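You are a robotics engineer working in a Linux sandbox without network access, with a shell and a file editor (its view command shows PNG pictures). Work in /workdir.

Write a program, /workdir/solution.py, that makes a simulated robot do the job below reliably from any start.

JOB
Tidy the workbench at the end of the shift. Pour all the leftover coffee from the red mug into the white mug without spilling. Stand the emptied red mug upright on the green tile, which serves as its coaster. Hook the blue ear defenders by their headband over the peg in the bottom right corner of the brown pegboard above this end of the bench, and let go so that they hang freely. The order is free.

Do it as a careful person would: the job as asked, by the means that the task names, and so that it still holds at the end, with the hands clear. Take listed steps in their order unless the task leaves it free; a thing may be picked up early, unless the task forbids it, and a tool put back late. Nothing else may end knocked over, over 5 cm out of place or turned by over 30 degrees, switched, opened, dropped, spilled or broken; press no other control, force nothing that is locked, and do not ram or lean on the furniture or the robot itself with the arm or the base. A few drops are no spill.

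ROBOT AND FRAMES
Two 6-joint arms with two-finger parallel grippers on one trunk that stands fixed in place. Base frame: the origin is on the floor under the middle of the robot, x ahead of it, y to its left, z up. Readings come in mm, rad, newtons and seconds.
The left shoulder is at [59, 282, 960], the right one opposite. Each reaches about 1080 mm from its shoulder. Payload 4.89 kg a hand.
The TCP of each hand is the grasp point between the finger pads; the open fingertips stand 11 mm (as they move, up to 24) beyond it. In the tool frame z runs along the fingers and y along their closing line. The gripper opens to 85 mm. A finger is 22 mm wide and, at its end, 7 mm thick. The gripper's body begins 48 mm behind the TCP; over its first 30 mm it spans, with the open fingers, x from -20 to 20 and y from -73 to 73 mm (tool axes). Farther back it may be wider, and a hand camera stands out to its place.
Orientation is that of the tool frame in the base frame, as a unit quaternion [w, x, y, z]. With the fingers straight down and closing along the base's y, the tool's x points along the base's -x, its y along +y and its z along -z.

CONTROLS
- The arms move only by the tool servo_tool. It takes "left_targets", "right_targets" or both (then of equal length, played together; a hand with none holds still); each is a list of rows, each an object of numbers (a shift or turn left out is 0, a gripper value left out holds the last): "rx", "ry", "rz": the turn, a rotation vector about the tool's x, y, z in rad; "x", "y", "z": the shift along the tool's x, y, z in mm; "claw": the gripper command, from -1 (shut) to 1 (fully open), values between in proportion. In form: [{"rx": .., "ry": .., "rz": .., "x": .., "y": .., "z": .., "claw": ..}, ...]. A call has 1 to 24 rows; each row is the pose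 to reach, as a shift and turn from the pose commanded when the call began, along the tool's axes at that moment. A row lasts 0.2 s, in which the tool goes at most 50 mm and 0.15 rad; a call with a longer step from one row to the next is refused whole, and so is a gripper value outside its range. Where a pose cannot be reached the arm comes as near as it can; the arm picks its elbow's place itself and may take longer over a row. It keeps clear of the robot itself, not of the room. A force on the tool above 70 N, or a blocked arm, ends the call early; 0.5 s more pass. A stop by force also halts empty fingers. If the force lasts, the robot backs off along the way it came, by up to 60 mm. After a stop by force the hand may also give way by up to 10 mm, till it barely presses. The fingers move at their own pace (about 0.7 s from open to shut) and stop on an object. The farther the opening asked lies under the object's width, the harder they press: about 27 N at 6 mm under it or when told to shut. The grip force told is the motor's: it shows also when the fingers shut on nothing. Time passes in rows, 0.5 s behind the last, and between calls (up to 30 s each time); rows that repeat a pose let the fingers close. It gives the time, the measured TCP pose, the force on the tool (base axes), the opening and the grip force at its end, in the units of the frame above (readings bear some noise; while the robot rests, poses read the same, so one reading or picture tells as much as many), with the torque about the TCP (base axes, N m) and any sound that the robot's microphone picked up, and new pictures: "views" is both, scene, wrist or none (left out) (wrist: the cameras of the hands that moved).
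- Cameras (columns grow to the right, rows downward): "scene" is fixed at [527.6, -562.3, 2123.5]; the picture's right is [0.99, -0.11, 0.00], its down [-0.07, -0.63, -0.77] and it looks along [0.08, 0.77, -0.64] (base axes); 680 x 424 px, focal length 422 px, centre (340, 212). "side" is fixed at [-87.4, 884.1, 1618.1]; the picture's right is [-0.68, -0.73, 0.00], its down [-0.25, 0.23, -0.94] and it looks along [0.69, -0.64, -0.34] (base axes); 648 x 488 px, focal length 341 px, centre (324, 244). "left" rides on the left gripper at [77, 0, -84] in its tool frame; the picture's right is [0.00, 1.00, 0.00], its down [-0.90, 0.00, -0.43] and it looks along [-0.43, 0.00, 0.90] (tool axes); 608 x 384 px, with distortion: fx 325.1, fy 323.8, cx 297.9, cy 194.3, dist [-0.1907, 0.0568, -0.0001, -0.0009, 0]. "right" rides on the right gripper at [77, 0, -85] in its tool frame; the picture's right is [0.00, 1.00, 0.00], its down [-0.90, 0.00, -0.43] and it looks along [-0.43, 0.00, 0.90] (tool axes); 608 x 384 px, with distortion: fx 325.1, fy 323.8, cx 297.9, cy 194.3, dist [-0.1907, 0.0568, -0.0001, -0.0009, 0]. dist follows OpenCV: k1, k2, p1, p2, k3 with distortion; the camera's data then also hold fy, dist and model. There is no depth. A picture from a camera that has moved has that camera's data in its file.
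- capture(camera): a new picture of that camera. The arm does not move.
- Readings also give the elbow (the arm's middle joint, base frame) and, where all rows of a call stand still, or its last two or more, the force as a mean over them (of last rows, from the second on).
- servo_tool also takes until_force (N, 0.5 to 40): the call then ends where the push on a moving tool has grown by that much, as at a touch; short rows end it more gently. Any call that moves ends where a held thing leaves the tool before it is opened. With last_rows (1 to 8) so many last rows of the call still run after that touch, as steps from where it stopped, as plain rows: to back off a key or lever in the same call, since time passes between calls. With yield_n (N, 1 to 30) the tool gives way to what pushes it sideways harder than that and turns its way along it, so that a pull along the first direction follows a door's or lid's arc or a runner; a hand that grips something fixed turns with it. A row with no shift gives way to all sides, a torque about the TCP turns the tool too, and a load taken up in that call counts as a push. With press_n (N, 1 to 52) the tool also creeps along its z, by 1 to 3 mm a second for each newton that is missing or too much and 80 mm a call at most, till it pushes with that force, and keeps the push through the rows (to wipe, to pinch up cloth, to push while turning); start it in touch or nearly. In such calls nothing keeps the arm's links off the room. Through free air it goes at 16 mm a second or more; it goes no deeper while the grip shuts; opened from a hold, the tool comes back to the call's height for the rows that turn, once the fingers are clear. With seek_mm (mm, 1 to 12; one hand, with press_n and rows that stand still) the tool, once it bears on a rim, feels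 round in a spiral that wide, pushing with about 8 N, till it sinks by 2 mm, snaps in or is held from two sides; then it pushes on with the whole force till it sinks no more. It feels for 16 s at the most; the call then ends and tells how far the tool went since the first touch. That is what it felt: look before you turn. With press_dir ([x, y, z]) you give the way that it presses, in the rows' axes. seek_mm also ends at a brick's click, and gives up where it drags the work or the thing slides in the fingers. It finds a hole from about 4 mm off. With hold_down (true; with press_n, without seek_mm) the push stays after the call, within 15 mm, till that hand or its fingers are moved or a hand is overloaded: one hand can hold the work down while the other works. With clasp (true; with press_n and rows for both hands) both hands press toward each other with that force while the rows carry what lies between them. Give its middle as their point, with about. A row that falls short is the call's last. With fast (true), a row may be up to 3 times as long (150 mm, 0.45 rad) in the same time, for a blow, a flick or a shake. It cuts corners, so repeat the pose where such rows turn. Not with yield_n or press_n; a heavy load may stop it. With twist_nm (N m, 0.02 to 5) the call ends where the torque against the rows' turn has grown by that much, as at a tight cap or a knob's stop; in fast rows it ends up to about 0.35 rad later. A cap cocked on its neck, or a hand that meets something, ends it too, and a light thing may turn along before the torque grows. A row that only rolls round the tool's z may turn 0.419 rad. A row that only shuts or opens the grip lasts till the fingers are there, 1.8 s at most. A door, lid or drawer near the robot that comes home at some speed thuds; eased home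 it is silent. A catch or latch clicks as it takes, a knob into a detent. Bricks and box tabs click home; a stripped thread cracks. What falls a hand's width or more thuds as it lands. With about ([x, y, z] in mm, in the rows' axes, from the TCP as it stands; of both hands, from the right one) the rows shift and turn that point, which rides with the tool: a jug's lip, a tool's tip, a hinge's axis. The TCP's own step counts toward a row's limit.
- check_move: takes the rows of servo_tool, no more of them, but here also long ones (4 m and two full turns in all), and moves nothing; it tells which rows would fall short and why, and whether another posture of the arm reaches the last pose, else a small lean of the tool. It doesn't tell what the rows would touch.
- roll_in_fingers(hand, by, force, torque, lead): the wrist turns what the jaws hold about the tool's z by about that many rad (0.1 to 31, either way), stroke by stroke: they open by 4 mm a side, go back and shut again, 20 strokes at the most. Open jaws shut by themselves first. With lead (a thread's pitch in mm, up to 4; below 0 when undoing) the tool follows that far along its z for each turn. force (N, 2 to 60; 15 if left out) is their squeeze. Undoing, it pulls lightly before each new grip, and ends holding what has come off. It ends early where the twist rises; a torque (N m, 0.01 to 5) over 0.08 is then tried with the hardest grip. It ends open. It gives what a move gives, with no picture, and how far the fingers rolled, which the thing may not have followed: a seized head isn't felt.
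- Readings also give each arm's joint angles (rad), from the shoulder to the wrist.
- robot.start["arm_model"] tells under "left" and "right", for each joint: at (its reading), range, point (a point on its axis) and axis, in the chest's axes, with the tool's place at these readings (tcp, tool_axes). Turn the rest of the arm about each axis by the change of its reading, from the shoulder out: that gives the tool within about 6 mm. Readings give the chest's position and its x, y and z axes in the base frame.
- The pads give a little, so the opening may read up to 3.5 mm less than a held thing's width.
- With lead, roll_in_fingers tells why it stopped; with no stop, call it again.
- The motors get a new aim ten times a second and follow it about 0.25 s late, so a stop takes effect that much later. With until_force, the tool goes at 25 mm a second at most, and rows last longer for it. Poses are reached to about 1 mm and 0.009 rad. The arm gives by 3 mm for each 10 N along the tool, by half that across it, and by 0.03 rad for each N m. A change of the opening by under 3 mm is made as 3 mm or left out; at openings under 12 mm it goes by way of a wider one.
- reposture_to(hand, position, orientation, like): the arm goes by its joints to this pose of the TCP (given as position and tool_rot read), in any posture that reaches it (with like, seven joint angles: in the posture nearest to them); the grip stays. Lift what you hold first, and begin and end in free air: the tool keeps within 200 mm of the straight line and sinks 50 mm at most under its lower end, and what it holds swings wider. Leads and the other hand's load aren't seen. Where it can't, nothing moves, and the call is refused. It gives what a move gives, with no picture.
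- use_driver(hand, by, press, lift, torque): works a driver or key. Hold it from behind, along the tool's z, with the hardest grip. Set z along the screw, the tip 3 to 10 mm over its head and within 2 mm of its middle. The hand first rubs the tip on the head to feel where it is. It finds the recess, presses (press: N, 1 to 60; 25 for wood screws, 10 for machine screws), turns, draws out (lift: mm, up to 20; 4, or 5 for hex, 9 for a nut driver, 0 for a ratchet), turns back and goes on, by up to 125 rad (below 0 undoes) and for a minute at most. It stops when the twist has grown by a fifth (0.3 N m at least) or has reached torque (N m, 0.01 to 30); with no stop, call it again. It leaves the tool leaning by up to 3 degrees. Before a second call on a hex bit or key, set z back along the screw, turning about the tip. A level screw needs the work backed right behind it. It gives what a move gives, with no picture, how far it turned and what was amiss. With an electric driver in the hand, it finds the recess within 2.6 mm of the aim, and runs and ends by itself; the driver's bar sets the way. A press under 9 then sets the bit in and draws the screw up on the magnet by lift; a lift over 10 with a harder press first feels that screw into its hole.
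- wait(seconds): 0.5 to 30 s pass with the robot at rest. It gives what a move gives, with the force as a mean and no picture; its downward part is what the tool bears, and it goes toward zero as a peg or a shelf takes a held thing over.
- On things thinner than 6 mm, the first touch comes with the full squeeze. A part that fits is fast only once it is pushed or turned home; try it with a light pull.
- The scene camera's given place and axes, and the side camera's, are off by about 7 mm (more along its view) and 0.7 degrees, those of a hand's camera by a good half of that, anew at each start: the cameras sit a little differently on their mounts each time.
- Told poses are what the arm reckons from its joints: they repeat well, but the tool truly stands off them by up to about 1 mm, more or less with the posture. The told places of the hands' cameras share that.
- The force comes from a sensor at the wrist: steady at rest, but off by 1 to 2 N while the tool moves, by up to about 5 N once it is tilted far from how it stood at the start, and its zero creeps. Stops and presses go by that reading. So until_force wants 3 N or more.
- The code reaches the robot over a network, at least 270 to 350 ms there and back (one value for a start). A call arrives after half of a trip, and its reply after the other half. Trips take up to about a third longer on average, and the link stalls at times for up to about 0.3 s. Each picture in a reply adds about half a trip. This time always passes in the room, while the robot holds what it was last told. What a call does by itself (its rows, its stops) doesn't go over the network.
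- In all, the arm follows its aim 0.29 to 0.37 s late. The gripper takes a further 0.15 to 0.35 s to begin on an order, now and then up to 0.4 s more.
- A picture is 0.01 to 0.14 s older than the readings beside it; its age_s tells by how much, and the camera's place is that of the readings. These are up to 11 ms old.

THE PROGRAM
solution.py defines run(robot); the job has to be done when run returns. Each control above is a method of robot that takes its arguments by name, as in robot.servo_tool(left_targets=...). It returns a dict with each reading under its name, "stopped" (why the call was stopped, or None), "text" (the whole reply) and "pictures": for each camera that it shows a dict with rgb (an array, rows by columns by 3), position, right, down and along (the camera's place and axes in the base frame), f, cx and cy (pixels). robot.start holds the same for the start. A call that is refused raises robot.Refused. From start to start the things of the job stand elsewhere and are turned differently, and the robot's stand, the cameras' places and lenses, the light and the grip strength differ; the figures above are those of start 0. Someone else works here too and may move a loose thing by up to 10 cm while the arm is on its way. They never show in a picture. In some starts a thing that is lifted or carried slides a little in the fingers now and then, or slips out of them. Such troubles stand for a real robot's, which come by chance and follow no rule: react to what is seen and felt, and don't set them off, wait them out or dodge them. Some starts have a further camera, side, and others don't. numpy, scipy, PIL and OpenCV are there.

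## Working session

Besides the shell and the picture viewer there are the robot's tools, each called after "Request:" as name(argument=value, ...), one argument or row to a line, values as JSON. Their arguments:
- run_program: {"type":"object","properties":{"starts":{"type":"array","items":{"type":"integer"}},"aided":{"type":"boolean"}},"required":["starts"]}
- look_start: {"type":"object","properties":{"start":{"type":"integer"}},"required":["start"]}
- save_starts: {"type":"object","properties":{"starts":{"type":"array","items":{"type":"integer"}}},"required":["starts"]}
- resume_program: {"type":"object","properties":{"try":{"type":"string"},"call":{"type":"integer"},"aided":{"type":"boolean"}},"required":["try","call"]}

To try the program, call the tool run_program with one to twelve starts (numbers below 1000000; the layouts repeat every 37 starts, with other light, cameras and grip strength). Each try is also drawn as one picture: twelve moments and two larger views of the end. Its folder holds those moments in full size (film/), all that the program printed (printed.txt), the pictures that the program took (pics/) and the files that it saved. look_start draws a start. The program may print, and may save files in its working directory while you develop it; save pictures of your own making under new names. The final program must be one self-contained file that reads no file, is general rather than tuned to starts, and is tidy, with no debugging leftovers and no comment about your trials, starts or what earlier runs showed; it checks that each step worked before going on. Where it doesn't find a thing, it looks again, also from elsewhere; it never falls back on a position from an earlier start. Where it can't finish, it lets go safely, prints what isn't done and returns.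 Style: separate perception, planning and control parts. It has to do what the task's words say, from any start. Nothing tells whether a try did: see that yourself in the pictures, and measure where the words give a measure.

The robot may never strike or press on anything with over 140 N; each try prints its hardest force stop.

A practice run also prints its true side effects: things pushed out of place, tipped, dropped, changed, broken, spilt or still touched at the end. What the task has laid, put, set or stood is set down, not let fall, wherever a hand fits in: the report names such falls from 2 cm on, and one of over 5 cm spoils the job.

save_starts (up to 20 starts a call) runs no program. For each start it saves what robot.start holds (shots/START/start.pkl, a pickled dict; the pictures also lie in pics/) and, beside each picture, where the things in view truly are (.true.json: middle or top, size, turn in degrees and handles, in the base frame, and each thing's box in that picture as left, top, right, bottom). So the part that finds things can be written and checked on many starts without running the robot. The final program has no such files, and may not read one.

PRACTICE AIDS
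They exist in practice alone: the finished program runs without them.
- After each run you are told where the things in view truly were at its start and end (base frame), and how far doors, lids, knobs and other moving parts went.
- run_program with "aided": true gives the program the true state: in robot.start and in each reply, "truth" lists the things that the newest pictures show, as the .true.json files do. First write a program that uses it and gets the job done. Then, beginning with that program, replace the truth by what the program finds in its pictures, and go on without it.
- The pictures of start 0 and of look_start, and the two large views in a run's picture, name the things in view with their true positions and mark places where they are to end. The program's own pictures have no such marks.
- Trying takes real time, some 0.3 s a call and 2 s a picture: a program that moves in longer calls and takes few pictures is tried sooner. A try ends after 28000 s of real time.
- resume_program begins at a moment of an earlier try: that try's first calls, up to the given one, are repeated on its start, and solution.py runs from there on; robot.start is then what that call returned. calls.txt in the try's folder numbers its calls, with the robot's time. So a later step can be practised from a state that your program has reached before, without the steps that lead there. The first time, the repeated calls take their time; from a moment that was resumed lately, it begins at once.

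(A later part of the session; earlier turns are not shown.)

```bash
cd /workdir/runs; cut -c1-260 027_start8/trace.txt
```

```text
[0s #3] go left look_ahead [ 469.5  320.  1552.8] at [ 469.5  320.  1552.8] z [0.9, 0.0, -0.43] plan 0.1s
[6s #6] go right look_ahead [ 469.5 -320.  1552.8] at [ 469.5 -320.  1552.8] z [0.9, 0.0, -0.43] plan 0.0s
[11s #8] find_board None 0.1s
[11s #9] go left look_ahead [ 449.7  257.2 1512.8] at [ 449.7  257.2 1512.8] z [0.74, -0.52, -0.43] plan 0.0s
[15s #12] go right look_ahead [ 449.7 -382.8 1512.8] at [ 449.7 -382.8 1512.8] z [0.74, -0.52, -0.43] plan 0.0s
[19s #14] find_board [ 949.8 -525.8 1295.6] yaw -48 0.3s
[19s #15] go left park [ 330.  400. 1330.] at [ 330.  400. 1330.] z [0.0, 0.0, -1.0] plan 0.1s
[25s #17] go right look_at_board [ 774.4 -324.7 1548.4] at [ 774.4 -324.7 1548.4] z [0.8, -0.43, -0.43] plan 0.1s
[29s #20] go right look_at_board [ 702.7 -374.8 1548.4] at [ 702.7 -374.8 1548.4] z [0.87, -0.23, -0.43] plan 0.1s
[32s #22] camera_correction [3.9 0.6 1.6] [-0.  0.  1.] 0.1s
[32s #22] find_peg [ 990.1 -455.9 1603.6] yaw -47 board [ 934.7 -515.  1303.7] yaw -47 0.1s
[32s #23] go right look_down [ 815.8 -116.  1254.6] at [ 815.8 -116.  1254.6] z [0.26, 0.21, -0.94] plan 0.1s
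[42s #26] find ear defenders [573.7  43.2 901. ] yaw -150 0.82 ERR [-1.1  0.1 -0.1] yaw -2 tilt 0 handle@[ -4.3 139.2  -1. ] 0.3s
[42s #26] find green tile None  0.4s
[42s #26] find red mug None  0.2s
[42s #26] find tape roll [ 749.3 -369.3  860. ] yaw 0 0.91  0.2s
[42s #26] find white mug [ 639.8 -229.7  860. ] yaw -33 0.93 ERR [-3.6  1.2  0.5] yaw 0 tilt 0 0.3s
[42s #27] go right look_down [ 638.3 -336.2 1254.6] at [ 638.3 -336.2 1254.6] z [-0.06, 0.33, -0.94] plan 0.1s
[48s #29] find green tile [ 554.5 -397.9  860. ] yaw 126 0.99 ERR [ 0.5 -1.9 -0. ] yaw -0 tilt 0 0.6s
[48s #29] find red mug [ 417.3 -213.   860. ] yaw 0 0.84 ERR [4.8 4.  0.5] yaw 13 tilt 0 0.3s
[48s #30] go right look_down [ 595.7    5.  1114.6] at [ 595.7    5.  1114.6] z [-0.17, 0.29, -0.94] plan 0.2s
[54s #32] find ear defenders [574.4  40.5 901. ] yaw -148 0.94 ERR [ 1.1 -1.8 -0.1] yaw -0 tilt 0 handle@[ -0.3 136.6  -1.5] 0.5s
[54s #32] find white mug None  0.0s
[58s #33]    {} [596.1, 5.3, 1114.8] F [-0.4, 0.7, -1.3] w 61.2 None []
[58s #34] go right pick_defenders [ 532.2   41.4 1017.3] at [ 35.5 -22.   18. ] z [0.0, 0.21, -0.98] plan 0.8s
[61s #36] find ear defenders [575.1  40.8 901. ] yaw -149 0.94 ERR [ 1.6 -1.6 -0.1] yaw -1 tilt 0 handle@[ -0.3 136.5  -1.5] 0.4s
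[65s #38] find ear defenders [574.5  41.  901. ] yaw -149 0.97 ERR [ 0.8 -1.5 -0.1] yaw -1 tilt 0 handle@[ -1.2 137.   -1.4] 0.4s
[69s #39]    {'until_force': 5} [534.1, 39.0, 922.7] F [0.1, -0.7, 0.1] w 61.2 None []
[72s #40]    {} [533.8, 38.9, 922.7] F [-0.3, -0.5, 0.7] w 50.8 None []
[74s #42] find_held ear defenders 0.86 d [ 1.   2.2 -2.1] rot [ 0.1 -2.2  0.8] ERR [ 0.3 -0.7  3.1] yaw -1 tilt 0 handle@[ -1.2 138.4  -8.6] 0.3s
[79s #44] find_held ear defenders 0.84 d [ 0.  -0.2 -0.1] rot [0.1 1.  0.2] ERR [-0.4 -0.5  2.7] yaw -1 tilt 0 handle@[ -2.1 139.   -5.5] 0.3s
[79s #45] go right hang [ 850.4 -368.2 1498.3] (17, 12) plan 0.3s
[95s #49] find_held ear defenders 0.77 d [1.1 0.4 1.9] rot [-0.2 -1.2 -0.4] ERR [-7.   4.1  3.3] yaw 0 tilt 78 handle@[ -1.4 136.9 -18.7] 0.3s
[98s #51] find_held ear defenders 0.82 d [ 0.3 -0.   0.3] rot [ 0.   2.3 -0. ] ERR [-5.1  3.2  3.1] yaw 1 tilt 77 handle@[ -1.5 137.1 -12.7] 0.3s
[106s #53]    {'until_force': 6} [921.4, -445.0, 1500.0] F [0.3, -1.8, -0.8] w 51.2 stopped in row 16 (right hand): the force on the tool changed by as much as was asked; the commanded pose now  []
[106s #54] find_held ear defenders 0.77 d [-1.4 -0.1 -2.8] rot [ 0.2 -2.  -0.1] ERR [ 0.1 -0.1  2.8] yaw -0 tilt 89 handle@[ -1.8 136.4   4.9] 0.2s
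[113s #56]    {'until_force': 4} [913.8, -447.2, 1462.8] F [2.6, -2.6, 1.9] w 50.8 stopped in row 15 (right hand): the force on the tool changed by as much as was asked; the commanded pose now  []
[113s #57] find_held ear defenders 0.77 d [ 0.1 -0.1  0.2] rot [ 0.2 -1.1  0.1] ERR [-0.5 -0.4  2.7] yaw -0 tilt 90 handle@[ -2.2 137.3   3.7] 0.3s
[116s #58]    {} [914.2, -447.2, 1462.7] F [1.9, -2.2, 1.9] w 61.6 None []
[119s #60] find_hanging 0.91 apex [-23.3  -1.1   7.9] cups [ -37.5    6.2 -128.1] ERR [-1.  -0.1  4.6] yaw -0 tilt 95 handle@[ -2.3 135.3  -0.2] 0.0s
[122s #61]    {} [832.8, -389.8, 1471.5] F [1.7, -2.7, 0.8] w 85.2 None []
[122s #62] go right look_down [ 632.2 -186.3 1114.6] at [ 632.2 -186.3 1114.6] z [0.06, -0.33, -0.94] plan 0.1s
[131s #65] find white mug [ 643.2 -229.2  860. ] yaw -33 0.98 ERR [-0.2  1.7  0.5] yaw 0 tilt 0 0.2s
[131s #66] go right look_down [ 439.3 -174.8 1114.6] at [ 439.3 -174.8 1114.6] z [-0.17, -0.29, -0.94] plan 0.2s
[136s #68] find red mug [ 414.3 -211.   860. ] yaw -12 1.00 ERR [1.4 2.1 0.5] yaw 1 tilt 0 0.2s
[136s #69] go right approach_flip [ 399.3  -63.2 1285.4] at [ 399.3  -63.2 1285.4] z [-0.36, 0.92, -0.14] plan 0.2s
[147s #71]    reposture {'hand': 'right', 'position': [574.9884642259195, -63.20323945130184, 1353.6733934261968], 'orientation': [-0.3119826354485403, 0.4706250715165179, 0.45602375379387633, 0.687910759629763], 'like': [0.0, 0.0, 0.0, 1.5, 0.3, -0.4, 0.0]} [
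[147s #72] go right look_down [ 330.8 -211.  1101.2] at [ 330.8 -211.  1101.2] z [0.52, -0.0, -0.85] plan 0.2s
[153s #74] find red mug [ 412.2 -213.6  860. ] yaw -12 1.00 ERR [-0.7 -0.4  0.5] yaw 1 tilt 0 0.1s
[153s #74] find white mug None  0.0s
[155s #75]    {} [330.3, -209.3, 1100.9] F [1.4, 0.0, 0.2] w 85.2 None []
[155s #76] go right pick_to_pour [ 351.7 -219.9  997.5] at [-3.6 -1.2 49.4] z [0.89, 0.29, -0.34] plan 0.4s
[159s #78] find red mug [ 412.7 -213.   860. ] yaw -12 0.99 ERR [-0.2  0.2  0.5] yaw 1 tilt 0 0.2s
[162s #80] find red mug [ 413.1 -213.4  860. ] yaw -12 1.00 ERR [ 0.2 -0.2  0.5] yaw 1 tilt 0 0.2s
[167s #81]    {'until_force': 5} [408.6, -213.4, 909.1] F [1.0, -0.5, 1.2] w 85.2 None []
[169s #82]    {} [408.6, -213.4, 909.1] F [1.2, -0.5, 1.6] w 77.6 None []
[172s #84] find_held red mug 0.96 d [ 1.6  0.2 -0. ] rot [-0.  -0.6  0. ] ERR [ 0.1 -0.4  0.4] yaw 1 tilt 0 0.1s
[176s #86] find_held red mug 0.90 d [-0. -0.  0.] rot [ 0. -0.  0.] ERR [-0.2 -0.5 -0.6] yaw 1 tilt 0 0.1s
[176s #88] go right peek [ 516.8 -313.6 1033.8] at [ 516.8 -313.6 1033.8] z [0.84, -0.45, -0.3] plan 0.3s
[183s #90] find_held red mug 0.93 d [-0.3  0.1 -0.1] rot [ 0.  -0.2 -0. ] ERR [-0.8 -0.8 -0.8] yaw 0 tilt 25 0.1s
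[183s #90] find white mug [ 645.4 -230.1  860. ] yaw -33 0.98 ERR [1.9 0.8 0.5] yaw 0 tilt 0 0.1s
[183s #91] go right pour [ 628.7 -292.8 1032.5] (np.int64(80), np.float64(108.30094866806417)) plan 0.5s
[188s #93] find_held red mug 0.98 d [ 0.1 -0.  -0.1] rot [-0. -0. -0.] ERR [-0.2 -0.7 -0.4] yaw 0 tilt 25 0.1s
[188s #93] has_gone False 1.00 seen 0.30 0.0s
[192s #95] find_held red mug 0.99 d [ 0. -0.  0.] rot [0. 0. 0.] ERR [-0.6 -0.7 -0. ] yaw -0 tilt 45 0.1s
[192s #95] has_gone False 1.00 seen 0.16 0.0s
[198s #97] find_held red mug 0.97 d [-0.1  0.   0.2] rot [-0.   0.1 -0. ] ERR [-0.3  0.2  0.5] yaw -1 tilt 59 0.1s
[203s #99] find_held red mug 0.91 d [-0.   0.   0.1] rot [-0.  0. -0.] ERR [-0.3 -0.3  0.5] yaw -0 tilt 74 0.1s
[209s #101] find_held red mug 0.85 d [-0.  -0.  -0.3] rot [-0.  -0.2 -0. ] ERR [-0.6 -0.1 -0.4] yaw -1 tilt 88 0.1s
[215s #103] find_held red mug 0.84 d [ 0.2 -0.  -0.9] rot [ 0.  -0.1 -0. ] ERR [-0.1  0.5 -0.6] yaw -2 tilt 102 0.1s
[219s #105] coffee_shows False 0.0s
[228s #107] PRINT Trying again: there is no clear way to stand the mug.
[228s #108] go right put_back [ 408.3 -213.2 1025.4] at [ 413.1 -213.4  860. ] z [0.0, 0.0, 1.0] plan 0.4s
[236s #111] find_held red mug 0.95 d [-5.5  0.1  1.5] rot [-0.  -0.3  0. ] ERR [ 0.6  1.4 -0.5] yaw 7 tilt 1 0.1s
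[242s #113]    {'until_force': 4} [409.3, -212.7, 914.8] F [1.1, -0.6, -2.4] w 76.4 stopped in row 9 (right hand): the force on the tool changed by as much as was asked; the commanded pose now l []
[242s #114] find_held red mug 0.99 d [-0.2 -0.  -0.6] rot [-0.  -0.6 -0. ] ERR [ 0.5  0.9 -0.3] yaw 7 tilt 0 0.1s
[245s #115]    {} [408.5, -213.2, 914.7] F [0.8, -0.3, 0.3] w 85.2 None []
[249s #117] go right approach_flip [ 575.   -63.2 1353.7] at [ 575.   -63.2 1353.7] z [0.36, 0.92, 0.14] plan 0.2s
[256s #119]    reposture {'hand': 'right', 'position': [399.31915616699365, -63.20323945130184, 1285.376755487837], 'orientation': [-0.4706250715165179, 0.3119826354485403, 0.687910759629763, 0.45602375379387633], 'like': [0.0, 0.0, 0.0, 1.5, 0.3, 0.4, 0.0]} [
[256s #120] go right look_down [ 679.1 -258.4 1114.6] at [ 679.1 -258.4 1114.6] z [-0.26, 0.21, -0.94] plan 0.2s
[261s #122] find white mug [ 645.8 -231.4  860. ] yaw -33 1.00 ERR [ 2.3 -0.4  0.5] yaw 0 tilt 0 0.2s
[261s #123] go right look_down [ 457.2 -213.4 1114.6] at [ 457.2 -213.4 1114.6] z [-0.33, 0.0, -0.94] plan 0.2s
[265s #125] find red mug [ 413.9 -212.1  860. ] yaw -21 1.00 ERR [2.2 0.2 0.5] yaw -2 tilt 0 0.2s
[265s #125] find white mug [ 647.3 -232.7  860. ] yaw -102 0.86 ERR [-15.5  -9.8   0.5] yaw -69 tilt 0 0.1s
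[267s #126]    {} [457.6, -213.4, 1114.6] F [-0.3, -0.2, -1.7] w 85.2 None []
[267s #126] PRINT Trying again: there is no clear way to the red mug.
[267s #127] go right look_down [ 458.  -212.1 1114.6] at [ 458.  -212.1 1114.6] z [-0.33, 0.0, -0.94] plan 0.2s
[269s #129] find red mug [ 413.9 -212.2  860. ] yaw -21 1.00 ERR [2.2 0.2 0.5] yaw -2 tilt 0 0.2s
[269s #129] find white mug [ 647.2 -232.8  860. ] yaw -102 0.86 ERR [-15.6  -9.9   0.5] yaw -69 tilt 0 0.1s
[272s #130]    {} [457.8, -212.4, 1114.7] F [-0.2, -0.3, -1.6] w 85.2 None []
[272s #130] PRINT Trying again: there is no clear way to the red mug.
[272s #131] go right look_down [ 458.  -212.2 1114.6] at [ 458.  -212.2 1114.6] z [-0.33, 0.0, -0.94] plan 0.2s
[274s #133] find red mug [ 414.1 -212.3  860. ] yaw -21 1.00 ERR [2.3 0.  0.5] yaw -2 tilt 0 0.1s
[274s #133] find white mug [ 647.4 -233.1  860. ] yaw -102 0.83 ERR [-15.4 -10.1   0.5] yaw -69 tilt 0 0.1s
[276s #134]    {} [457.9, -212.4, 1114.7] F [-0.7, -0.1, -1.5] w 85.2 None []
[276s #134] PRINT Trying again: there is no clear way to the red mug.
[276s #135] go right look_down [ 458.1 -212.3 1114.6] at [ 458.1 -212.3 1114.6] z [-0.33, 0.0, -0.94] plan 0.2s
[278s #137] find red mug [ 413.9 -212.2  860. ] yaw -21 1.00 ERR [2.2 0.2 0.5] yaw -2 tilt 0 0.2s
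[278s #137] find white mug [ 647.3 -232.8  860. ] yaw -102 0.86 ERR [-15.5  -9.9   0.5] yaw -69 tilt 0 0.1s
[280s #138]    {} [457.8, -212.4, 1114.7] F [-0.3, 0.1, -1.7] w 85.2 None []
[280s #138] PRINT Trying again: there is no clear way to the red mug.
[280s #139] go right look_down [ 669.4 -271.  1114.6] at [ 669.4 -271.  1114.6] z [-0.17, 0.29, -0.94] plan 0.2s
[285s #141] find white mug [ 645.5 -232.2  860. ] yaw -33 1.00 ERR [ 2.1 -1.3  0.5] yaw 0 tilt 0 0.2s
[285s #142] go right look_down [ 458.  -212.2 1114.6] at [ 458.  -212.2 1114.6] z [-0.33, 0.0, -0.94] plan 0.2s
[290s #144] find red mug [ 414.  -212.2  860. ] yaw -21 1.00 ERR [2.3 0.2 0.5] yaw -2 tilt 0 0.2s
[290s #144] find white mug [ 647.4 -232.8  860. ] yaw -102 0.83 ERR [-15.4  -9.9   0.5] yaw -69 tilt 0 0.1s
[292s #145]    {} [457.5, -211.9, 1114.4] F [-0.4, -0.3, -1.3] w 85.2 None []
[292s #145] PRINT Trying again: there is no clear way to the red mug.
[292s #146] go right look_down [ 458.1 -212.2 1114.6] at [ 458.1 -212.2 1114.6] z [-0.33, 0.0, -0.94] plan 0.2s
[294s #148] find red mug [ 413.7 -212.3  860. ] yaw -21 1.00 ERR [2.  0.1 0.5] yaw -2 tilt 0 0.2s
[294s #148] find white mug [ 647.  -233.1  860. ] yaw -102 0.83 ERR [-15.8 -10.2   0.5] yaw -69 tilt 0 0.1s
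[297s #149]    {} [458.6, -212.0, 1114.4] F [-1.0, -0.1, -1.9] w 85.2 None []
[297s #149] PRINT Trying again: there is no clear way to the red mug.
[297s #150] go right look_down [ 457.8 -212.3 1114.6] at [ 457.8 -212.3 1114.6] z [-0.33, 0.0, -0.94] plan 0.2s
[299s #152] find red mug [ 414.  -212.1  860. ] yaw -21 1.00 ERR [2.3 0.3 0.5] yaw -2 tilt 0 0.2s
[299s #152] find white mug [ 647.5 -232.7  860. ] yaw -102 0.83 ERR [-15.4  -9.8   0.5] yaw -69 tilt 0 0.1s
[301s #153]    {} [457.2, -212.8, 1115.3] F [-1.1, 0.3, -1.8] w 85.2 None []
[301s #153] PRINT Trying again: there is no clear way to the red mug.
[301s #154] go right look_down [ 458.1 -212.1 1114.6] at [ 458.1 -212.1 1114.6] z [-0.33, 0.0, -0.94] plan 0.2s
[303s #156] find red mug [ 414.1 -212.2  860. ] yaw -21 1.00 ERR [2.4 0.2 0.5] yaw -2 tilt 0 0.2s
[303s #156] find white mug [ 647.5 -232.8  860. ] yaw -102 0.83 ERR [-15.4  -9.9   0.5] yaw -69 tilt 0 0.1s
[305s #157]    {} [458.4, -211.9, 1114.2] F [-0.7, 0.3, -1.6] w 85.2 None []
[305s #157] PRINT Trying again: there is no clear way to the red mug.
[305s #158] go right look_down [ 669.5 -271.  1114.6] at [ 669.5 -271.  1114.6] z [-0.17, 0.29, -0.94] plan 0.2s
[310s #160] find white mug [ 645.5 -232.2  860. ] yaw -33 1.00 ERR [ 2.1 -1.3  0.5] yaw 0 tilt 0 0.2s
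[310s #161] go right look_down [ 458.2 -212.2 1114.6] at [ 458.2 -212.2 1114.6] z [-0.33, 0.0, -0.94] plan 0.2s
[315s #163] find red mug [ 413.9 -212.3  860. ] yaw -21 1.00 ERR [2.1 0.1 0.5] yaw -2 tilt 0 0.2s
[315s #163] find white mug [ 647.2 -233.   860. ] yaw -102 0.83 ERR [-15.6 -10.1   0.5] yaw -69 tilt 0 0.1s
[317s #164]    {} [458.8, -212.5, 1114.5] F [-1.0, 0.4, -1.5] w 85.2 None []
[317s #164] PRINT Trying again: there is no clear way to the red mug.
[317s #165] go right look_down [ 458.  -212.3 1114.6] at [ 458.  -212.3 1114.6] z [-0.33, 0.0, -0.94] plan 0.2s
[320s #167] find red mug [ 414.1 -212.2  860. ] yaw -21 1.00 ERR [2.3 0.2 0.5] yaw -2 tilt 0 0.2s
[320s #167] find white mug [ 647.5 -233.   860. ] yaw -102 0.83 ERR [-15.4 -10.1   0.5] yaw -69 tilt 0 0.2s
[322s #168]    {} [457.6, -212.3, 1114.6] F [-0.5, 0.2, -1.4] w 85.2 None []
[322s #168] PRINT Trying again: there is no clear way to the red mug.
[322s #169] go right look_down [ 458.2 -212.2 1114.6] at [ 458.2 -212.2 1114.6] z [-0.33, 0.0, -0.94] plan 0.2s
[324s #171] find red mug [ 414.1 -212.2  860. ] yaw -21 1.00 ERR [2.4 0.2 0.5] yaw -2 tilt 0 0.2s
[324s #171] find white mug [ 647.5 -232.9  860. ] yaw -102 0.86 ERR [-15.4 -10.    0.5] yaw -69 tilt 0 0.1s
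[326s #172]    {} [459.0, -211.6, 1114.9] F [-1.2, -0.1, -1.5] w 85.2 None []
[326s #172] PRINT Trying again: there is no clear way to the red mug.
[326s #173] go right look_down [ 458.2 -212.2 1114.6] at [ 458.2 -212.2 1114.6] z [-0.33, 0.0, -0.94] plan 0.2s
[328s #175] find red mug [ 413.9 -212.1  860. ] yaw -21 1.00 ERR [2.2 0.3 0.5] yaw -2 tilt 0 0.2s
[328s #175] find white mug [ 647.3 -232.6  860. ] yaw -102 0.89 ERR [-15.6  -9.7   0.5] yaw -69 tilt 0 0.1s
[331s #176]    {} [457.6, -212.1, 1114.9] F [-0.9, 0.3, -1.6] w 85.2 None []
[331s #176] PRINT Trying again: there is no clear way to the red mug.
[331s #177] go right look_down [ 669.3 -270.8 1114.6] at [ 669.3 -270.8 1114.6] z [-0.17, 0.29, -0.94] plan 0.2s
[335s #179] find white mug [ 645.6 -232.3  860. ] yaw -33 1.00 ERR [ 2.2 -1.3  0.5] yaw 0 tilt 0 0.2s
[335s #180] go right look_down [ 458.  -212.1 1114.6] at [ 458.  -212.1 1114.6] z [-0.33, 0.0, -0.94] plan 0.2s
[340s #182] find red mug [ 414.1 -212.2  860. ] yaw -21 1.00 ERR [2.4 0.2 0.5] yaw -2 tilt 0 0.2s
[340s #182] find white mug [ 647.4 -232.9  860. ] yaw -102 0.83 ERR [-15.4 -10.    0.5] yaw -69 tilt 0 0.2s
[343s #183]    {} [457.7, -212.8, 1114.3] F [-0.5, 0.4, -1.6] w 85.2 None []
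[343s #183] PRINT Trying again: there is no clear way to the red mug.
[343s #184] go right look_down [ 458.2 -212.2 1114.6] at [ 458.2 -212.2 1114.6] z [-0.33, 0.0, -0.94] plan 0.2s
[345s #186] find red mug [ 414.1 -212.   860. ] yaw -21 1.00 ERR [2.3 0.3 0.5] yaw -2 tilt 0 0.2s
[345s #186] find white mug [ 647.5 -232.7  860. ] yaw -102 0.83 ERR [-15.3  -9.7   0.5] yaw -69 tilt 0 0.2s
[347s #187]    {} [457.8, -211.8, 1114.5] F [-1.0, 0.4, -1.6] w 85.2 None []
[347s #187] PRINT Trying again: there is no clear way to the red mug.
[347s #188] go right look_down [ 458.1 -212.  1114.6] at [ 458.1 -212.  1114.6] z [-0.33, 0.0, -0.94] plan 0.2s
[349s #190] find red mug [ 414.  -212.3  860. ] yaw -21 1.00 ERR [2.2 0.1 0.5] yaw -2 tilt 0 0.2s
[349s #190] find white mug [ 647.2 -233.   860. ] yaw -102 0.89 ERR [-15.7 -10.1   0.5] yaw -69 tilt 0 0.2s
[352s #191]    {} [458.8, -211.8, 1115.4] F [-0.7, 0.3, -1.9] w 85.2 None []
[352s #191] PRINT Trying again: there is no clear way to the red mug.
[352s #192] go right look_down [ 458.  -212.3 1114.6] at [ 458.  -212.3 1114.6] z [-0.33, 0.0, -0.94] plan 0.2s
[354s #194] find red mug [ 413.8 -212.2  860. ] yaw -21 1.00 ERR [2.1 0.2 0.5] yaw -2 tilt 0 0.2s
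[354s #194] find white mug [ 646.9 -233.   860. ] yaw -102 0.89 ERR [-15.9 -10.1   0.5] yaw -69 tilt 0 0.1s
[356s #195]    {} [457.6, -212.7, 1114.0] F [-1.1, 0.3, -1.9] w 85.2 None []
[356s #195] PRINT Trying again: there is no clear way to the red mug.
[356s #196] go right look_down [ 669.  -271.2 1114.6] at [ 669.  -271.2 1114.6] z [-0.17, 0.29, -0.94] plan 0.2s
[360s #198] find white mug [ 645.8 -232.2  860. ] yaw -33 0.99 ERR [ 2.3 -1.3  0.5] yaw 0 tilt 0 0.2s
[360s #199] go right look_down [ 457.9 -212.2 1114.6] at [ 457.9 -212.2 1114.6] z [-0.33, 0.0, -0.94] plan 0.2s
[366s #201] find red mug [ 414.  -212.4  860. ] yaw -21 1.00 ERR [ 2.2 -0.   0.5] yaw -2 tilt 0 0.2s
[366s #201] find white mug [ 647.4 -233.   860. ] yaw -102 0.83 ERR [-15.5 -10.1   0.5] yaw -69 tilt 0 0.1s
[368s #202]    {} [457.7, -212.7, 1114.8] F [-0.3, -0.1, -1.5] w 85.2 None []
[368s #202] PRINT Trying again: there is no clear way to the red mug.
[368s #203] go right look_down [ 458.1 -212.4 1114.6] at [ 458.1 -212.4 1114.6] z [-0.33, 0.0, -0.94] plan 0.2s
[370s #205] find red mug [ 414.  -212.5  860. ] yaw -21 1.00 ERR [ 2.3 -0.1  0.5] yaw -2 tilt 0 0.2s
[370s #205] find white mug [ 647.3 -233.4  860. ] yaw -102 0.83 ERR [-15.6 -10.5   0.5] yaw -69 tilt 0 0.2s
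[372s #206]    {} [457.7, -212.7, 1114.8] F [-0.5, -0.1, -1.5] w 85.2 None []
[372s #206] PRINT Trying again: there is no clear way to the red mug.
[372s #207] go right look_down [ 458.1 -212.5 1114.6] at [ 458.1 -212.5 1114.6] z [-0.33, 0.0, -0.94] plan 0.2s
[374s #209] find red mug [ 414.1 -212.2  860. ] yaw -21 1.00 ERR [2.4 0.1 0.5] yaw -2 tilt 0 0.2s
[374s #209] find white mug [ 647.4 -233.1  860. ] yaw -102 0.83 ERR [-15.4 -10.2   0.5] yaw -69 tilt 0 0.2s
[377s #210]    {} [458.5, -211.9, 1114.1] F [-0.9, 0.3, -1.3] w 85.2 None []
[377s #210] PRINT Trying again: there is no clear way to the red mug.
[377s #211] go right look_down [ 458.2 -212.2 1114.6] at [ 458.2 -212.2 1114.6] z [-0.33, 0.0, -0.94] plan 0.2s
[379s #213] find red mug [ 414.  -212.2  860. ] yaw -21 1.00 ERR [2.3 0.2 0.5] yaw -2 tilt 0 0.2s
[379s #213] find white mug [ 647.4 -233.1  860. ] yaw -102 0.83 ERR [-15.4 -10.2   0.5] yaw -69 tilt 0 0.2s
[381s #214]    {} [458.5, -211.9, 1114.1] F [-1.0, 0.0, -1.4] w 85.2 None []
[381s #214] PRINT Giving up on this step: there is no clear way to the red mug.
[381s #214] PRINT Not done: standing the red mug on the tile.
[381s #214] end
```

```bash
cd /workdir/runs; cut -c1-260 027_start19/trace.txt
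```

```text
[0s #3] go left look_ahead [ 469.5  320.  1552.8] at [ 469.5  320.  1552.8] z [0.9, 0.0, -0.43] plan 0.1s
[5s #6] go right look_ahead [ 469.5 -320.  1552.8] at [ 469.5 -320.  1552.8] z [0.9, 0.0, -0.43] plan 0.0s
[9s #8] find_board None 0.1s
[9s #9] go left look_ahead [ 449.7  257.2 1512.8] at [ 449.7  257.2 1512.8] z [0.74, -0.52, -0.43] plan 0.0s
[13s #12] go right look_ahead [ 449.7 -382.8 1512.8] at [ 449.7 -382.8 1512.8] z [0.74, -0.52, -0.43] plan 0.0s
[17s #14] find_board [ 951.1 -591.  1290.6] yaw -46 0.3s
[17s #15] go left park [ 330.  400. 1330.] at [ 330.  400. 1330.] z [0.0, 0.0, -1.0] plan 0.1s
[22s #17] go right look_at_board [ 769.7 -395.4 1543.4] at [ 769.7 -395.4 1543.4] z [0.81, -0.4, -0.43] plan 0.1s
[26s #20] go right look_at_board [ 835.7 -328.8 1493.2] at [ 835.7 -328.8 1493.2] z [0.67, -0.69, -0.25] plan 0.1s
[30s #22] camera_correction [-1.3  4.1 -3.1] [-0.  -0.   0.1] 0.1s
[30s #22] find_peg [ 996.8 -526.  1601.9] yaw -45 board [ 940.8 -587.  1298.3] yaw -45 0.1s
[30s #23] go right look_down [ 819.9 -200.9 1254.6] at [ 819.9 -200.9 1254.6] z [0.17, 0.29, -0.94] plan 0.1s
[36s #25] find ear defenders [ 575.8 -109.4  901. ] yaw -7 0.89 ERR [-0.9  4.6 -0.1] yaw 0 tilt 0 handle@[  2.2 134.6  -1.8] 0.6s
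[36s #25] find green tile [ 494.1 -365.3  860. ] yaw 117 0.77 ERR [-1.9  1.7  0. ] yaw 1 tilt 0 0.7s
[36s #25] find red mug None  0.3s
[36s #25] find tape roll [ 799.6 -433.4  860. ] yaw 0 1.00  0.2s
[36s #25] find white mug [ 770.4 -281.9  860. ] yaw 138 0.93 ERR [-0.4  3.5  0.5] yaw 1 tilt 0 0.3s
[36s #26] go right look_down [ 637.4 -418.2 1254.6] at [ 637.4 -418.2 1254.6] z [-0.06, 0.33, -0.94] plan 0.1s
[42s #28] find red mug [ 385.3 -260.5  860. ] yaw -147 0.89 ERR [-1.2  1.5  0.5] yaw -2 tilt 0 0.3s
[42s #29] go right look_down [ 597.8 -147.5 1114.6] at [ 597.8 -147.5 1114.6] z [-0.17, 0.29, -0.94] plan 0.2s
[47s #31] find ear defenders [ 575.8 -110.3  901. ] yaw -7 0.97 ERR [-0.5  3.6 -0.1] yaw 0 tilt 0 handle@[  1.  135.5  -1.7] 0.4s
[47s #31] find white mug [ 771.  -283.2  860. ] yaw 138 0.75 ERR [0.2 2.2 0.5] yaw 1 tilt 0 0.1s
[50s #32]    {} [597.5, -147.0, 1115.6] F [0.5, -0.7, 0.8] w 61.2 None []
[50s #33] go right pick_defenders [ 607.8 -140.6 1014.1] at [ 35.5 -12.   18. ] z [0.0, 0.34, -0.94] plan 0.9s
[59s #36] find ear defenders [ 576.3 -111.9  901. ] yaw -7 0.94 ERR [-0.2  2.  -0.1] yaw 0 tilt 0 handle@[  0.9 137.   -1.4] 0.5s
[62s #38] find ear defenders [ 576.6 -111.9  901. ] yaw -7 0.93 ERR [ 0.2  2.  -0.1] yaw 0 tilt 0 handle@[  0.3 137.   -1.4] 0.4s
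[66s #39]    {'until_force': 5} [610.1, -125.1, 921.1] F [0.5, -0.3, 0.1] w 61.2 None []
[68s #40]    {} [610.6, -124.9, 921.1] F [-0.5, -0.5, 0.9] w 51.3 None []
[71s #42] find_held ear defenders 0.88 d [ 0.7  2.1 -3. ] rot [0.4 1.1 0.5] ERR [1.3 0.6 1.4] yaw -0 tilt 0 handle@[ -2.1 138.9  -1.9] 0.3s
[76s #44] find_held ear defenders 0.83 d [ 0.1 -0.2 -0.9] rot [-0.   0.4  0. ] ERR [ 1.3 -0.2  2.7] yaw -0 tilt 0 handle@[ -2.2 139.7  -1.5] 0.3s
[76s #45] go right hang [ 858.8 -443.  1505.6] (17, 6) plan 0.3s
[91s #49] find_held ear defenders 0.77 d [3.7 0.3 1.5] rot [-0.3  1.1 -0.3] ERR [-2.   1.5 -1.7] yaw 0 tilt 82 handle@[ -0.4 142.1  -1.8] 0.3s
[94s #51] find_held ear defenders 0.78 d [-0.1 -0.  -0. ] rot [ 0. -0. -0.] ERR [-2.1  1.9 -1.7] yaw -0 tilt 83 handle@[ -0.7 142.3  -1.4] 0.3s
[101s #53]    {'until_force': 6} [926.6, -510.7, 1509.8] F [-4.4, 4.7, -2.3] w 51.3 stopped in row 12 (right hand): the force on the tool changed by as much as was asked; the commanded pose now  []
[101s #54] find_held ear defenders 0.77 d [-0.9  0.  -0.7] rot [-0.2 -4.4 -0.2] ERR [-2.   2.4 -1.4] yaw 0 tilt 89 handle@[ -0.7 141.9  -2. ] 0.2s
[107s #56]    {'until_force': 4} [918.9, -509.5, 1470.9] F [-2.3, 1.6, -2.1] w 51.3 stopped in row 16 (right hand): the force on the tool changed by as much as was asked; the commanded pose now  []
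[107s #57] find_held ear defenders 0.78 d [ 0.3 -0.1  0.2] rot [ 0.2 -0.4 -0. ] ERR [-2.   2.4 -2.2] yaw 0 tilt 89 handle@[ -0.6 141.5  -1.9] 0.3s
[109s #58]    {} [919.6, -509.6, 1471.1] F [-1.9, 1.1, -0.6] w 61.2 None []
[113s #60] find_hanging 0.91 apex [-30.7  -2.3   5.1] cups [ -44.     1.1 -131.2] ERR [-1.6  2.2 -0.2] yaw 0 tilt 96 handle@[  0.4 140.1  -0.7] 0.0s
[115s #61]    {} [841.7, -448.3, 1460.8] F [-1.8, 0.6, -1.2] w 85.1 None []
[115s #62] go right look_down [ 749.  -245.  1114.6] at [ 749.  -245.  1114.6] z [0.17, -0.29, -0.94] plan 0.2s
[124s #65] find white mug [ 771.7 -283.6  860. ] yaw 138 0.95 ERR [0.9 1.8 0.5] yaw 1 tilt 0 0.1s
[124s #66] go right look_down [ 419.1 -232.1 1114.6] at [ 419.1 -232.1 1114.6] z [-0.26, -0.21, -0.94] plan 0.2s
[129s #68] find red mug [ 387.1 -261.3  860. ] yaw -144 1.00 ERR [ 1.1 -0.2  0.5] yaw 1 tilt 0 0.2s
[133s #69]    {} [418.8, -231.8, 1113.4] F [0.0, -0.3, -0.3] w 85.1 None []
[133s #70] go right pick_to_turn [ 387.1 -261.3 1028. ] at [ 0.  0. 63.] z [0.0, 0.0, -1.0] plan 0.2s
[136s #72] find red mug [ 387.3 -261.   860. ] yaw -144 1.00 ERR [1.3 0.2 0.5] yaw 1 tilt 0 0.2s
[139s #74] find red mug [ 387.1 -260.9  860. ] yaw -144 1.00 ERR [1.1 0.2 0.5] yaw 1 tilt 0 0.1s
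[143s #75]    {'until_force': 5} [386.8, -260.5, 923.4] F [0.1, -0.4, 0.6] w 85.1 None []
[145s #76]    {} [386.9, -260.5, 924.6] F [0.4, 0.5, 3.9] w 77.5 None []
[158s #79]    {'until_force': 4} [386.4, -261.5, 925.2] F [-0.2, -0.4, 0.6] w 77.1 stopped in row 4 (right hand): the force on the tool changed by as much as was asked; the commanded pose now l []
[160s #80]    {} [386.3, -261.4, 925.2] F [0.2, -0.3, 0.7] w 85.1 None []
[163s #82]    VETO right hand would fall short: row 15, 16 (row 15: joint 6 at its end (1 is at the shoulder); short by 8.0 mm and 2.007 rad; another posture of the arm reaches the last pose)
[163s #82] PRINT Trying again: there is no clear way to a viewpoint.
[163s #83] go right look_down [ 730.3 -268.5 1114.6] at [ 730.3 -268.5 1114.6] z [0.31, -0.11, -0.94] plan 0.2s
[168s #85] find white mug [ 771.9 -283.2  860. ] yaw 138 0.95 ERR [1.2 2.2 0.5] yaw 1 tilt 0 0.1s
[168s #86] go right look_down [ 379.4 -217.5 1114.6] at [ 379.4 -217.5 1114.6] z [0.06, -0.33, -0.94] plan 0.2s
[173s #88] find red mug [ 388.1 -262.   860. ] yaw -24 1.00 ERR [2.  0.5 0.5] yaw 1 tilt 0 0.2s
[173s #89] go right approach_flip [ 399.5  -63.  1285.3] at [ 399.5  -63.  1285.3] z [-0.36, 0.92, -0.14] plan 0.2s
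[186s #92]    reposture {'hand': 'right', 'position': [575.1884642259196, -63.003239451301795, 1353.5733934261968], 'orientation': [-0.3119826354485403, 0.4706250715165179, 0.45602375379387633, 0.687910759629763], 'like': [0.0, 0.0, 0.0, 1.5, 0.3, -0.4, 0.0]} 
[186s #93] go right look_down [ 304.5 -262.  1101.2] at [ 304.5 -262.  1101.2] z [0.52, -0.0, -0.85] plan 0.2s
[192s #95] find red mug [ 387.8 -260.4  860. ] yaw -24 1.00 ERR [1.7 2.1 0.5] yaw 1 tilt 0 0.2s
[192s #95] find white mug None  0.0s
[193s #96]    {} [303.2, -261.8, 1101.8] F [-0.7, 0.3, 0.6] w 85.1 None []
[193s #97] go right pick_to_pour [ 327.4 -254.1  997.5] at [-3.6 -1.2 49.4] z [0.89, 0.29, -0.34] plan 0.4s
[197s #99] find red mug [ 387.4 -260.6  860. ] yaw -24 1.00 ERR [1.3 1.9 0.5] yaw 1 tilt 0 0.2s
[200s #101] find red mug [ 387.2 -260.9  860. ] yaw -24 1.00 ERR [1.1 1.6 0.5] yaw 1 tilt 0 0.2s
[204s #102]    {'until_force': 5} [383.3, -260.3, 909.4] F [-1.1, 1.3, 0.7] w 85.1 None []
[207s #103]    {} [383.0, -260.7, 909.5] F [-2.2, 0.9, 0.6] w 77.5 None []
[209s #105] find_held red mug 1.00 d [ 1.9  0.2 -1.4] rot [ 0.  -0.1 -0. ] ERR [0.3 1.5 1.9] yaw 0 tilt 0 0.1s
[214s #107] find_held red mug 1.00 d [-55.8  -0.3  13.6] rot [ 0.  -0.1 -0. ] ERR [1.2 4.4 1.1] yaw 10 tilt 0 0.1s
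[214s #107] PRINT Trying again: the red mug has slid too far down in the fingers.
[214s #108] go right put_back [ 389.7 -261.5 1082.3] at [ 387.2 -260.9  860. ] z [0.0, 0.0, 1.0] plan 0.3s
[226s #111]    {} [390.1, -261.2, 1026.5] F [-1.2, 1.0, 0.8] w 26.2 stopped in row 7 (right hand): the held thing left the tool; the commanded pose is now the measured one []
[226s #111] PRINT Trying again: the right arm was stopped in row 7 (right hand): the held thing left the tool; the commanded pose is now the measured one.
[228s #112]    {} [390.4, -261.1, 1026.4] F [-1.2, 0.9, 1.2] w 85.1 None []
[228s #113] go right approach_flip [ 575.2  -63.  1353.6] at [ 575.2  -63.  1353.6] z [0.36, 0.92, 0.14] plan 0.2s
[235s #115]    reposture {'hand': 'right', 'position': [399.5191561669937, -63.003239451301795, 1285.2767554878371], 'orientation': [-0.4706250715165179, 0.3119826354485403, 0.687910759629763, 0.45602375379387633], 'like': [0.0, 0.0, 0.0, 1.5, 0.3, 0.4, 0.0]} 
[235s #116] go right look_down [ 779.6 -326.6 1114.6] at [ 779.6 -326.6 1114.6] z [-0.06, 0.33, -0.94] plan 0.2s
[240s #118] find white mug [ 770.  -283.5  860. ] yaw 138 0.95 ERR [-0.7  1.9  0.5] yaw 1 tilt 0 0.2s
[240s #119] go right look_down [ 431.3 -260.9 1114.6] at [ 431.3 -260.9 1114.6] z [-0.33, 0.0, -0.94] plan 0.2s
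[245s #121] find red mug [ 397.  -246.2  860. ] yaw -42 1.00 ERR [1.8 0.4 0.5] yaw 1 tilt 0 0.2s
[245s #122] go right approach_flip [ 399.5  -63.  1285.3] at [ 399.5  -63.  1285.3] z [-0.36, 0.92, -0.14] plan 0.2s
[255s #124]    reposture {'hand': 'right', 'position': [575.1884642259196, -63.003239451301795, 1353.5733934261968], 'orientation': [-0.3119826354485403, 0.4706250715165179, 0.45602375379387633, 0.687910759629763], 'like': [0.0, 0.0, 0.0, 1.5, 0.3, -0.4, 0.0]}
[255s #125] go right look_down [ 313.4 -246.2 1101.2] at [ 313.4 -246.2 1101.2] z [0.52, -0.0, -0.85] plan 0.2s
[260s #127] find red mug [ 397.8 -244.4  860. ] yaw -45 1.00 ERR [1.9 1.5 0.5] yaw -2 tilt 0 0.2s
[260s #127] find white mug None  0.0s
[262s #128]    {} [312.2, -244.6, 1101.6] F [-0.1, 0.9, 0.9] w 85.1 None []
[262s #129] go right pick_to_pour [ 344.6 -235.  1013. ] at [-3.5 -2.5 60.5] z [0.71, 0.5, -0.5] plan 0.4s
[266s #131] find red mug [ 397.1 -244.7  860. ] yaw -45 1.00 ERR [1.2 1.3 0.5] yaw -2 tilt 0 0.2s
[268s #133] find red mug [ 397.3 -244.8  860. ] yaw -42 1.00 ERR [2.  1.8 0.5] yaw 1 tilt 0 0.2s
[273s #134]    {'until_force': 5} [393.0, -243.9, 921.1] F [-0.1, 0.7, 1.0] w 85.1 None []
[275s #135]    {} [392.6, -244.3, 921.4] F [-0.2, 1.4, 1.0] w 78.3 None []
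[278s #137] find_held red mug 1.00 d [ 1.2  0.1 -2.5] rot [-0.  -0.6  0. ] ERR [0.4 1.4 1.4] yaw 0 tilt 0 0.1s
[282s #139] find_held red mug 1.00 d [0.  0.  0.1] rot [-0.  0.  0.] ERR [-0.3  1.4  1.2] yaw 0 tilt 0 0.1s
[282s #141] go right peek [ 661.5 -386.6 1061.9] at [ 661.5 -386.6 1061.9] z [0.82, -0.35, -0.44] plan 0.4s
[289s #143] find_held red mug 0.98 d [-0.9  0.  -0. ] rot [-0.   0.5  0. ] ERR [0.1 0.9 2.1] yaw -3 tilt 25 0.1s
[289s #143] find white mug [ 771.3 -281.8  860. ] yaw 138 0.94 ERR [0.5 3.6 0.5] yaw 1 tilt 0 0.2s
[289s #144] go right pour [ 783.2 -340.9 1048.6] (np.int64(104), np.float64(124.94907208287032)) plan 0.5s
[294s #146] find_held red mug 0.99 d [ 0.1 -0.   0.1] rot [-0.   0.1 -0. ] ERR [-0.3  1.2  1.5] yaw -3 tilt 24 0.1s
[294s #146] has_gone False 1.00 seen 0.25 0.0s
[298s #148] find_held red mug 1.00 d [-0.3  0.  -0.6] rot [-0.  -0.4 -0. ] ERR [-1.   1.1  1.9] yaw -3 tilt 45 0.1s
[298s #148] has_gone False 1.00 seen 0.25 0.0s
[303s #150] find_held red mug 1.00 d [-0.1  0.  -0.1] rot [ 0.  -0.1  0. ] ERR [-1.1  1.7  1.8] yaw -3 tilt 59 0.1s
[309s #152] find_held red mug 1.00 d [-0.   0.  -0.1] rot [ 0. -0. -0.] ERR [-0.9  2.1  0.8] yaw -2 tilt 73 0.1s
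[314s #154] find_held red mug 0.98 d [-0.1 -0.  -0.1] rot [-0.  -0.1  0. ] ERR [-1.9  3.   0.7] yaw -1 tilt 87 0.1s
[320s #156] find_held red mug 0.97 d [-0.  0. -0.] rot [ 0. -0. -0.] ERR [-1.1  2.6 -0.3] yaw -0 tilt 102 0.1s
[323s #158] coffee_shows False 0.0s
[332s #162] go right peek [ 334.3 -425.3 1027. ] at [ 334.3 -425.3 1027. ] z [0.65, -0.61, -0.44] plan 0.4s
[343s #165] find_held red mug 1.00 d [ 0.  -0.   0.8] rot [-0.  -0.1 -0. ] ERR [-1.4  1.2  1.8] yaw -6 tilt 24 0.1s
[343s #165] find green tile [ 497.7 -362.8  860. ] yaw 116 0.96 ERR [1.7 4.2 0. ] yaw 0 tilt 0 0.2s
[343s #166] go right stand [ 494.6 -361.7 1046.3] 307.0358766150343 plan 0.3s
[351s #169] find_held red mug 0.96 d [-5.1 -0.   1.6] rot [ 0.  -0.8 -0. ] ERR [-1.8 -1.1  1.4] yaw -9 tilt 0 0.1s
[357s #171]    {'until_force': 4} [495.5, -361.8, 936.2] F [-0.8, 1.1, -2.4] w 76.8 stopped in row 9 (right hand): the force on the tool changed by as much as was asked; the commanded pose now l []
[357s #172] find_held red mug 1.00 d [ 0.  -0.   0.1] rot [-0.  0.  0.] ERR [-1.4 -0.8  1.9] yaw -9 tilt 1 0.1s
[359s #173]    {} [494.5, -361.7, 936.0] F [-0.8, 1.1, 0.5] w 85.1 None []
[362s #175] go right look_down [ 419.2 -334.2 1101.2] at [ 419.2 -334.2 1101.2] z [0.49, -0.18, -0.85] plan 0.2s
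[366s #177] find red mug [ 500.4 -361.   868. ] yaw -45 1.00 ERR [2.5 0.9 0.5] yaw -1 tilt 0 0.1s
[366s #177] find green tile [ 497.7 -364.6  860. ] yaw 117 0.94 ERR [1.7 2.4 0. ] yaw 1 tilt 0 0.2s
[366s #177] PRINT All done.
[366s #177] end
```

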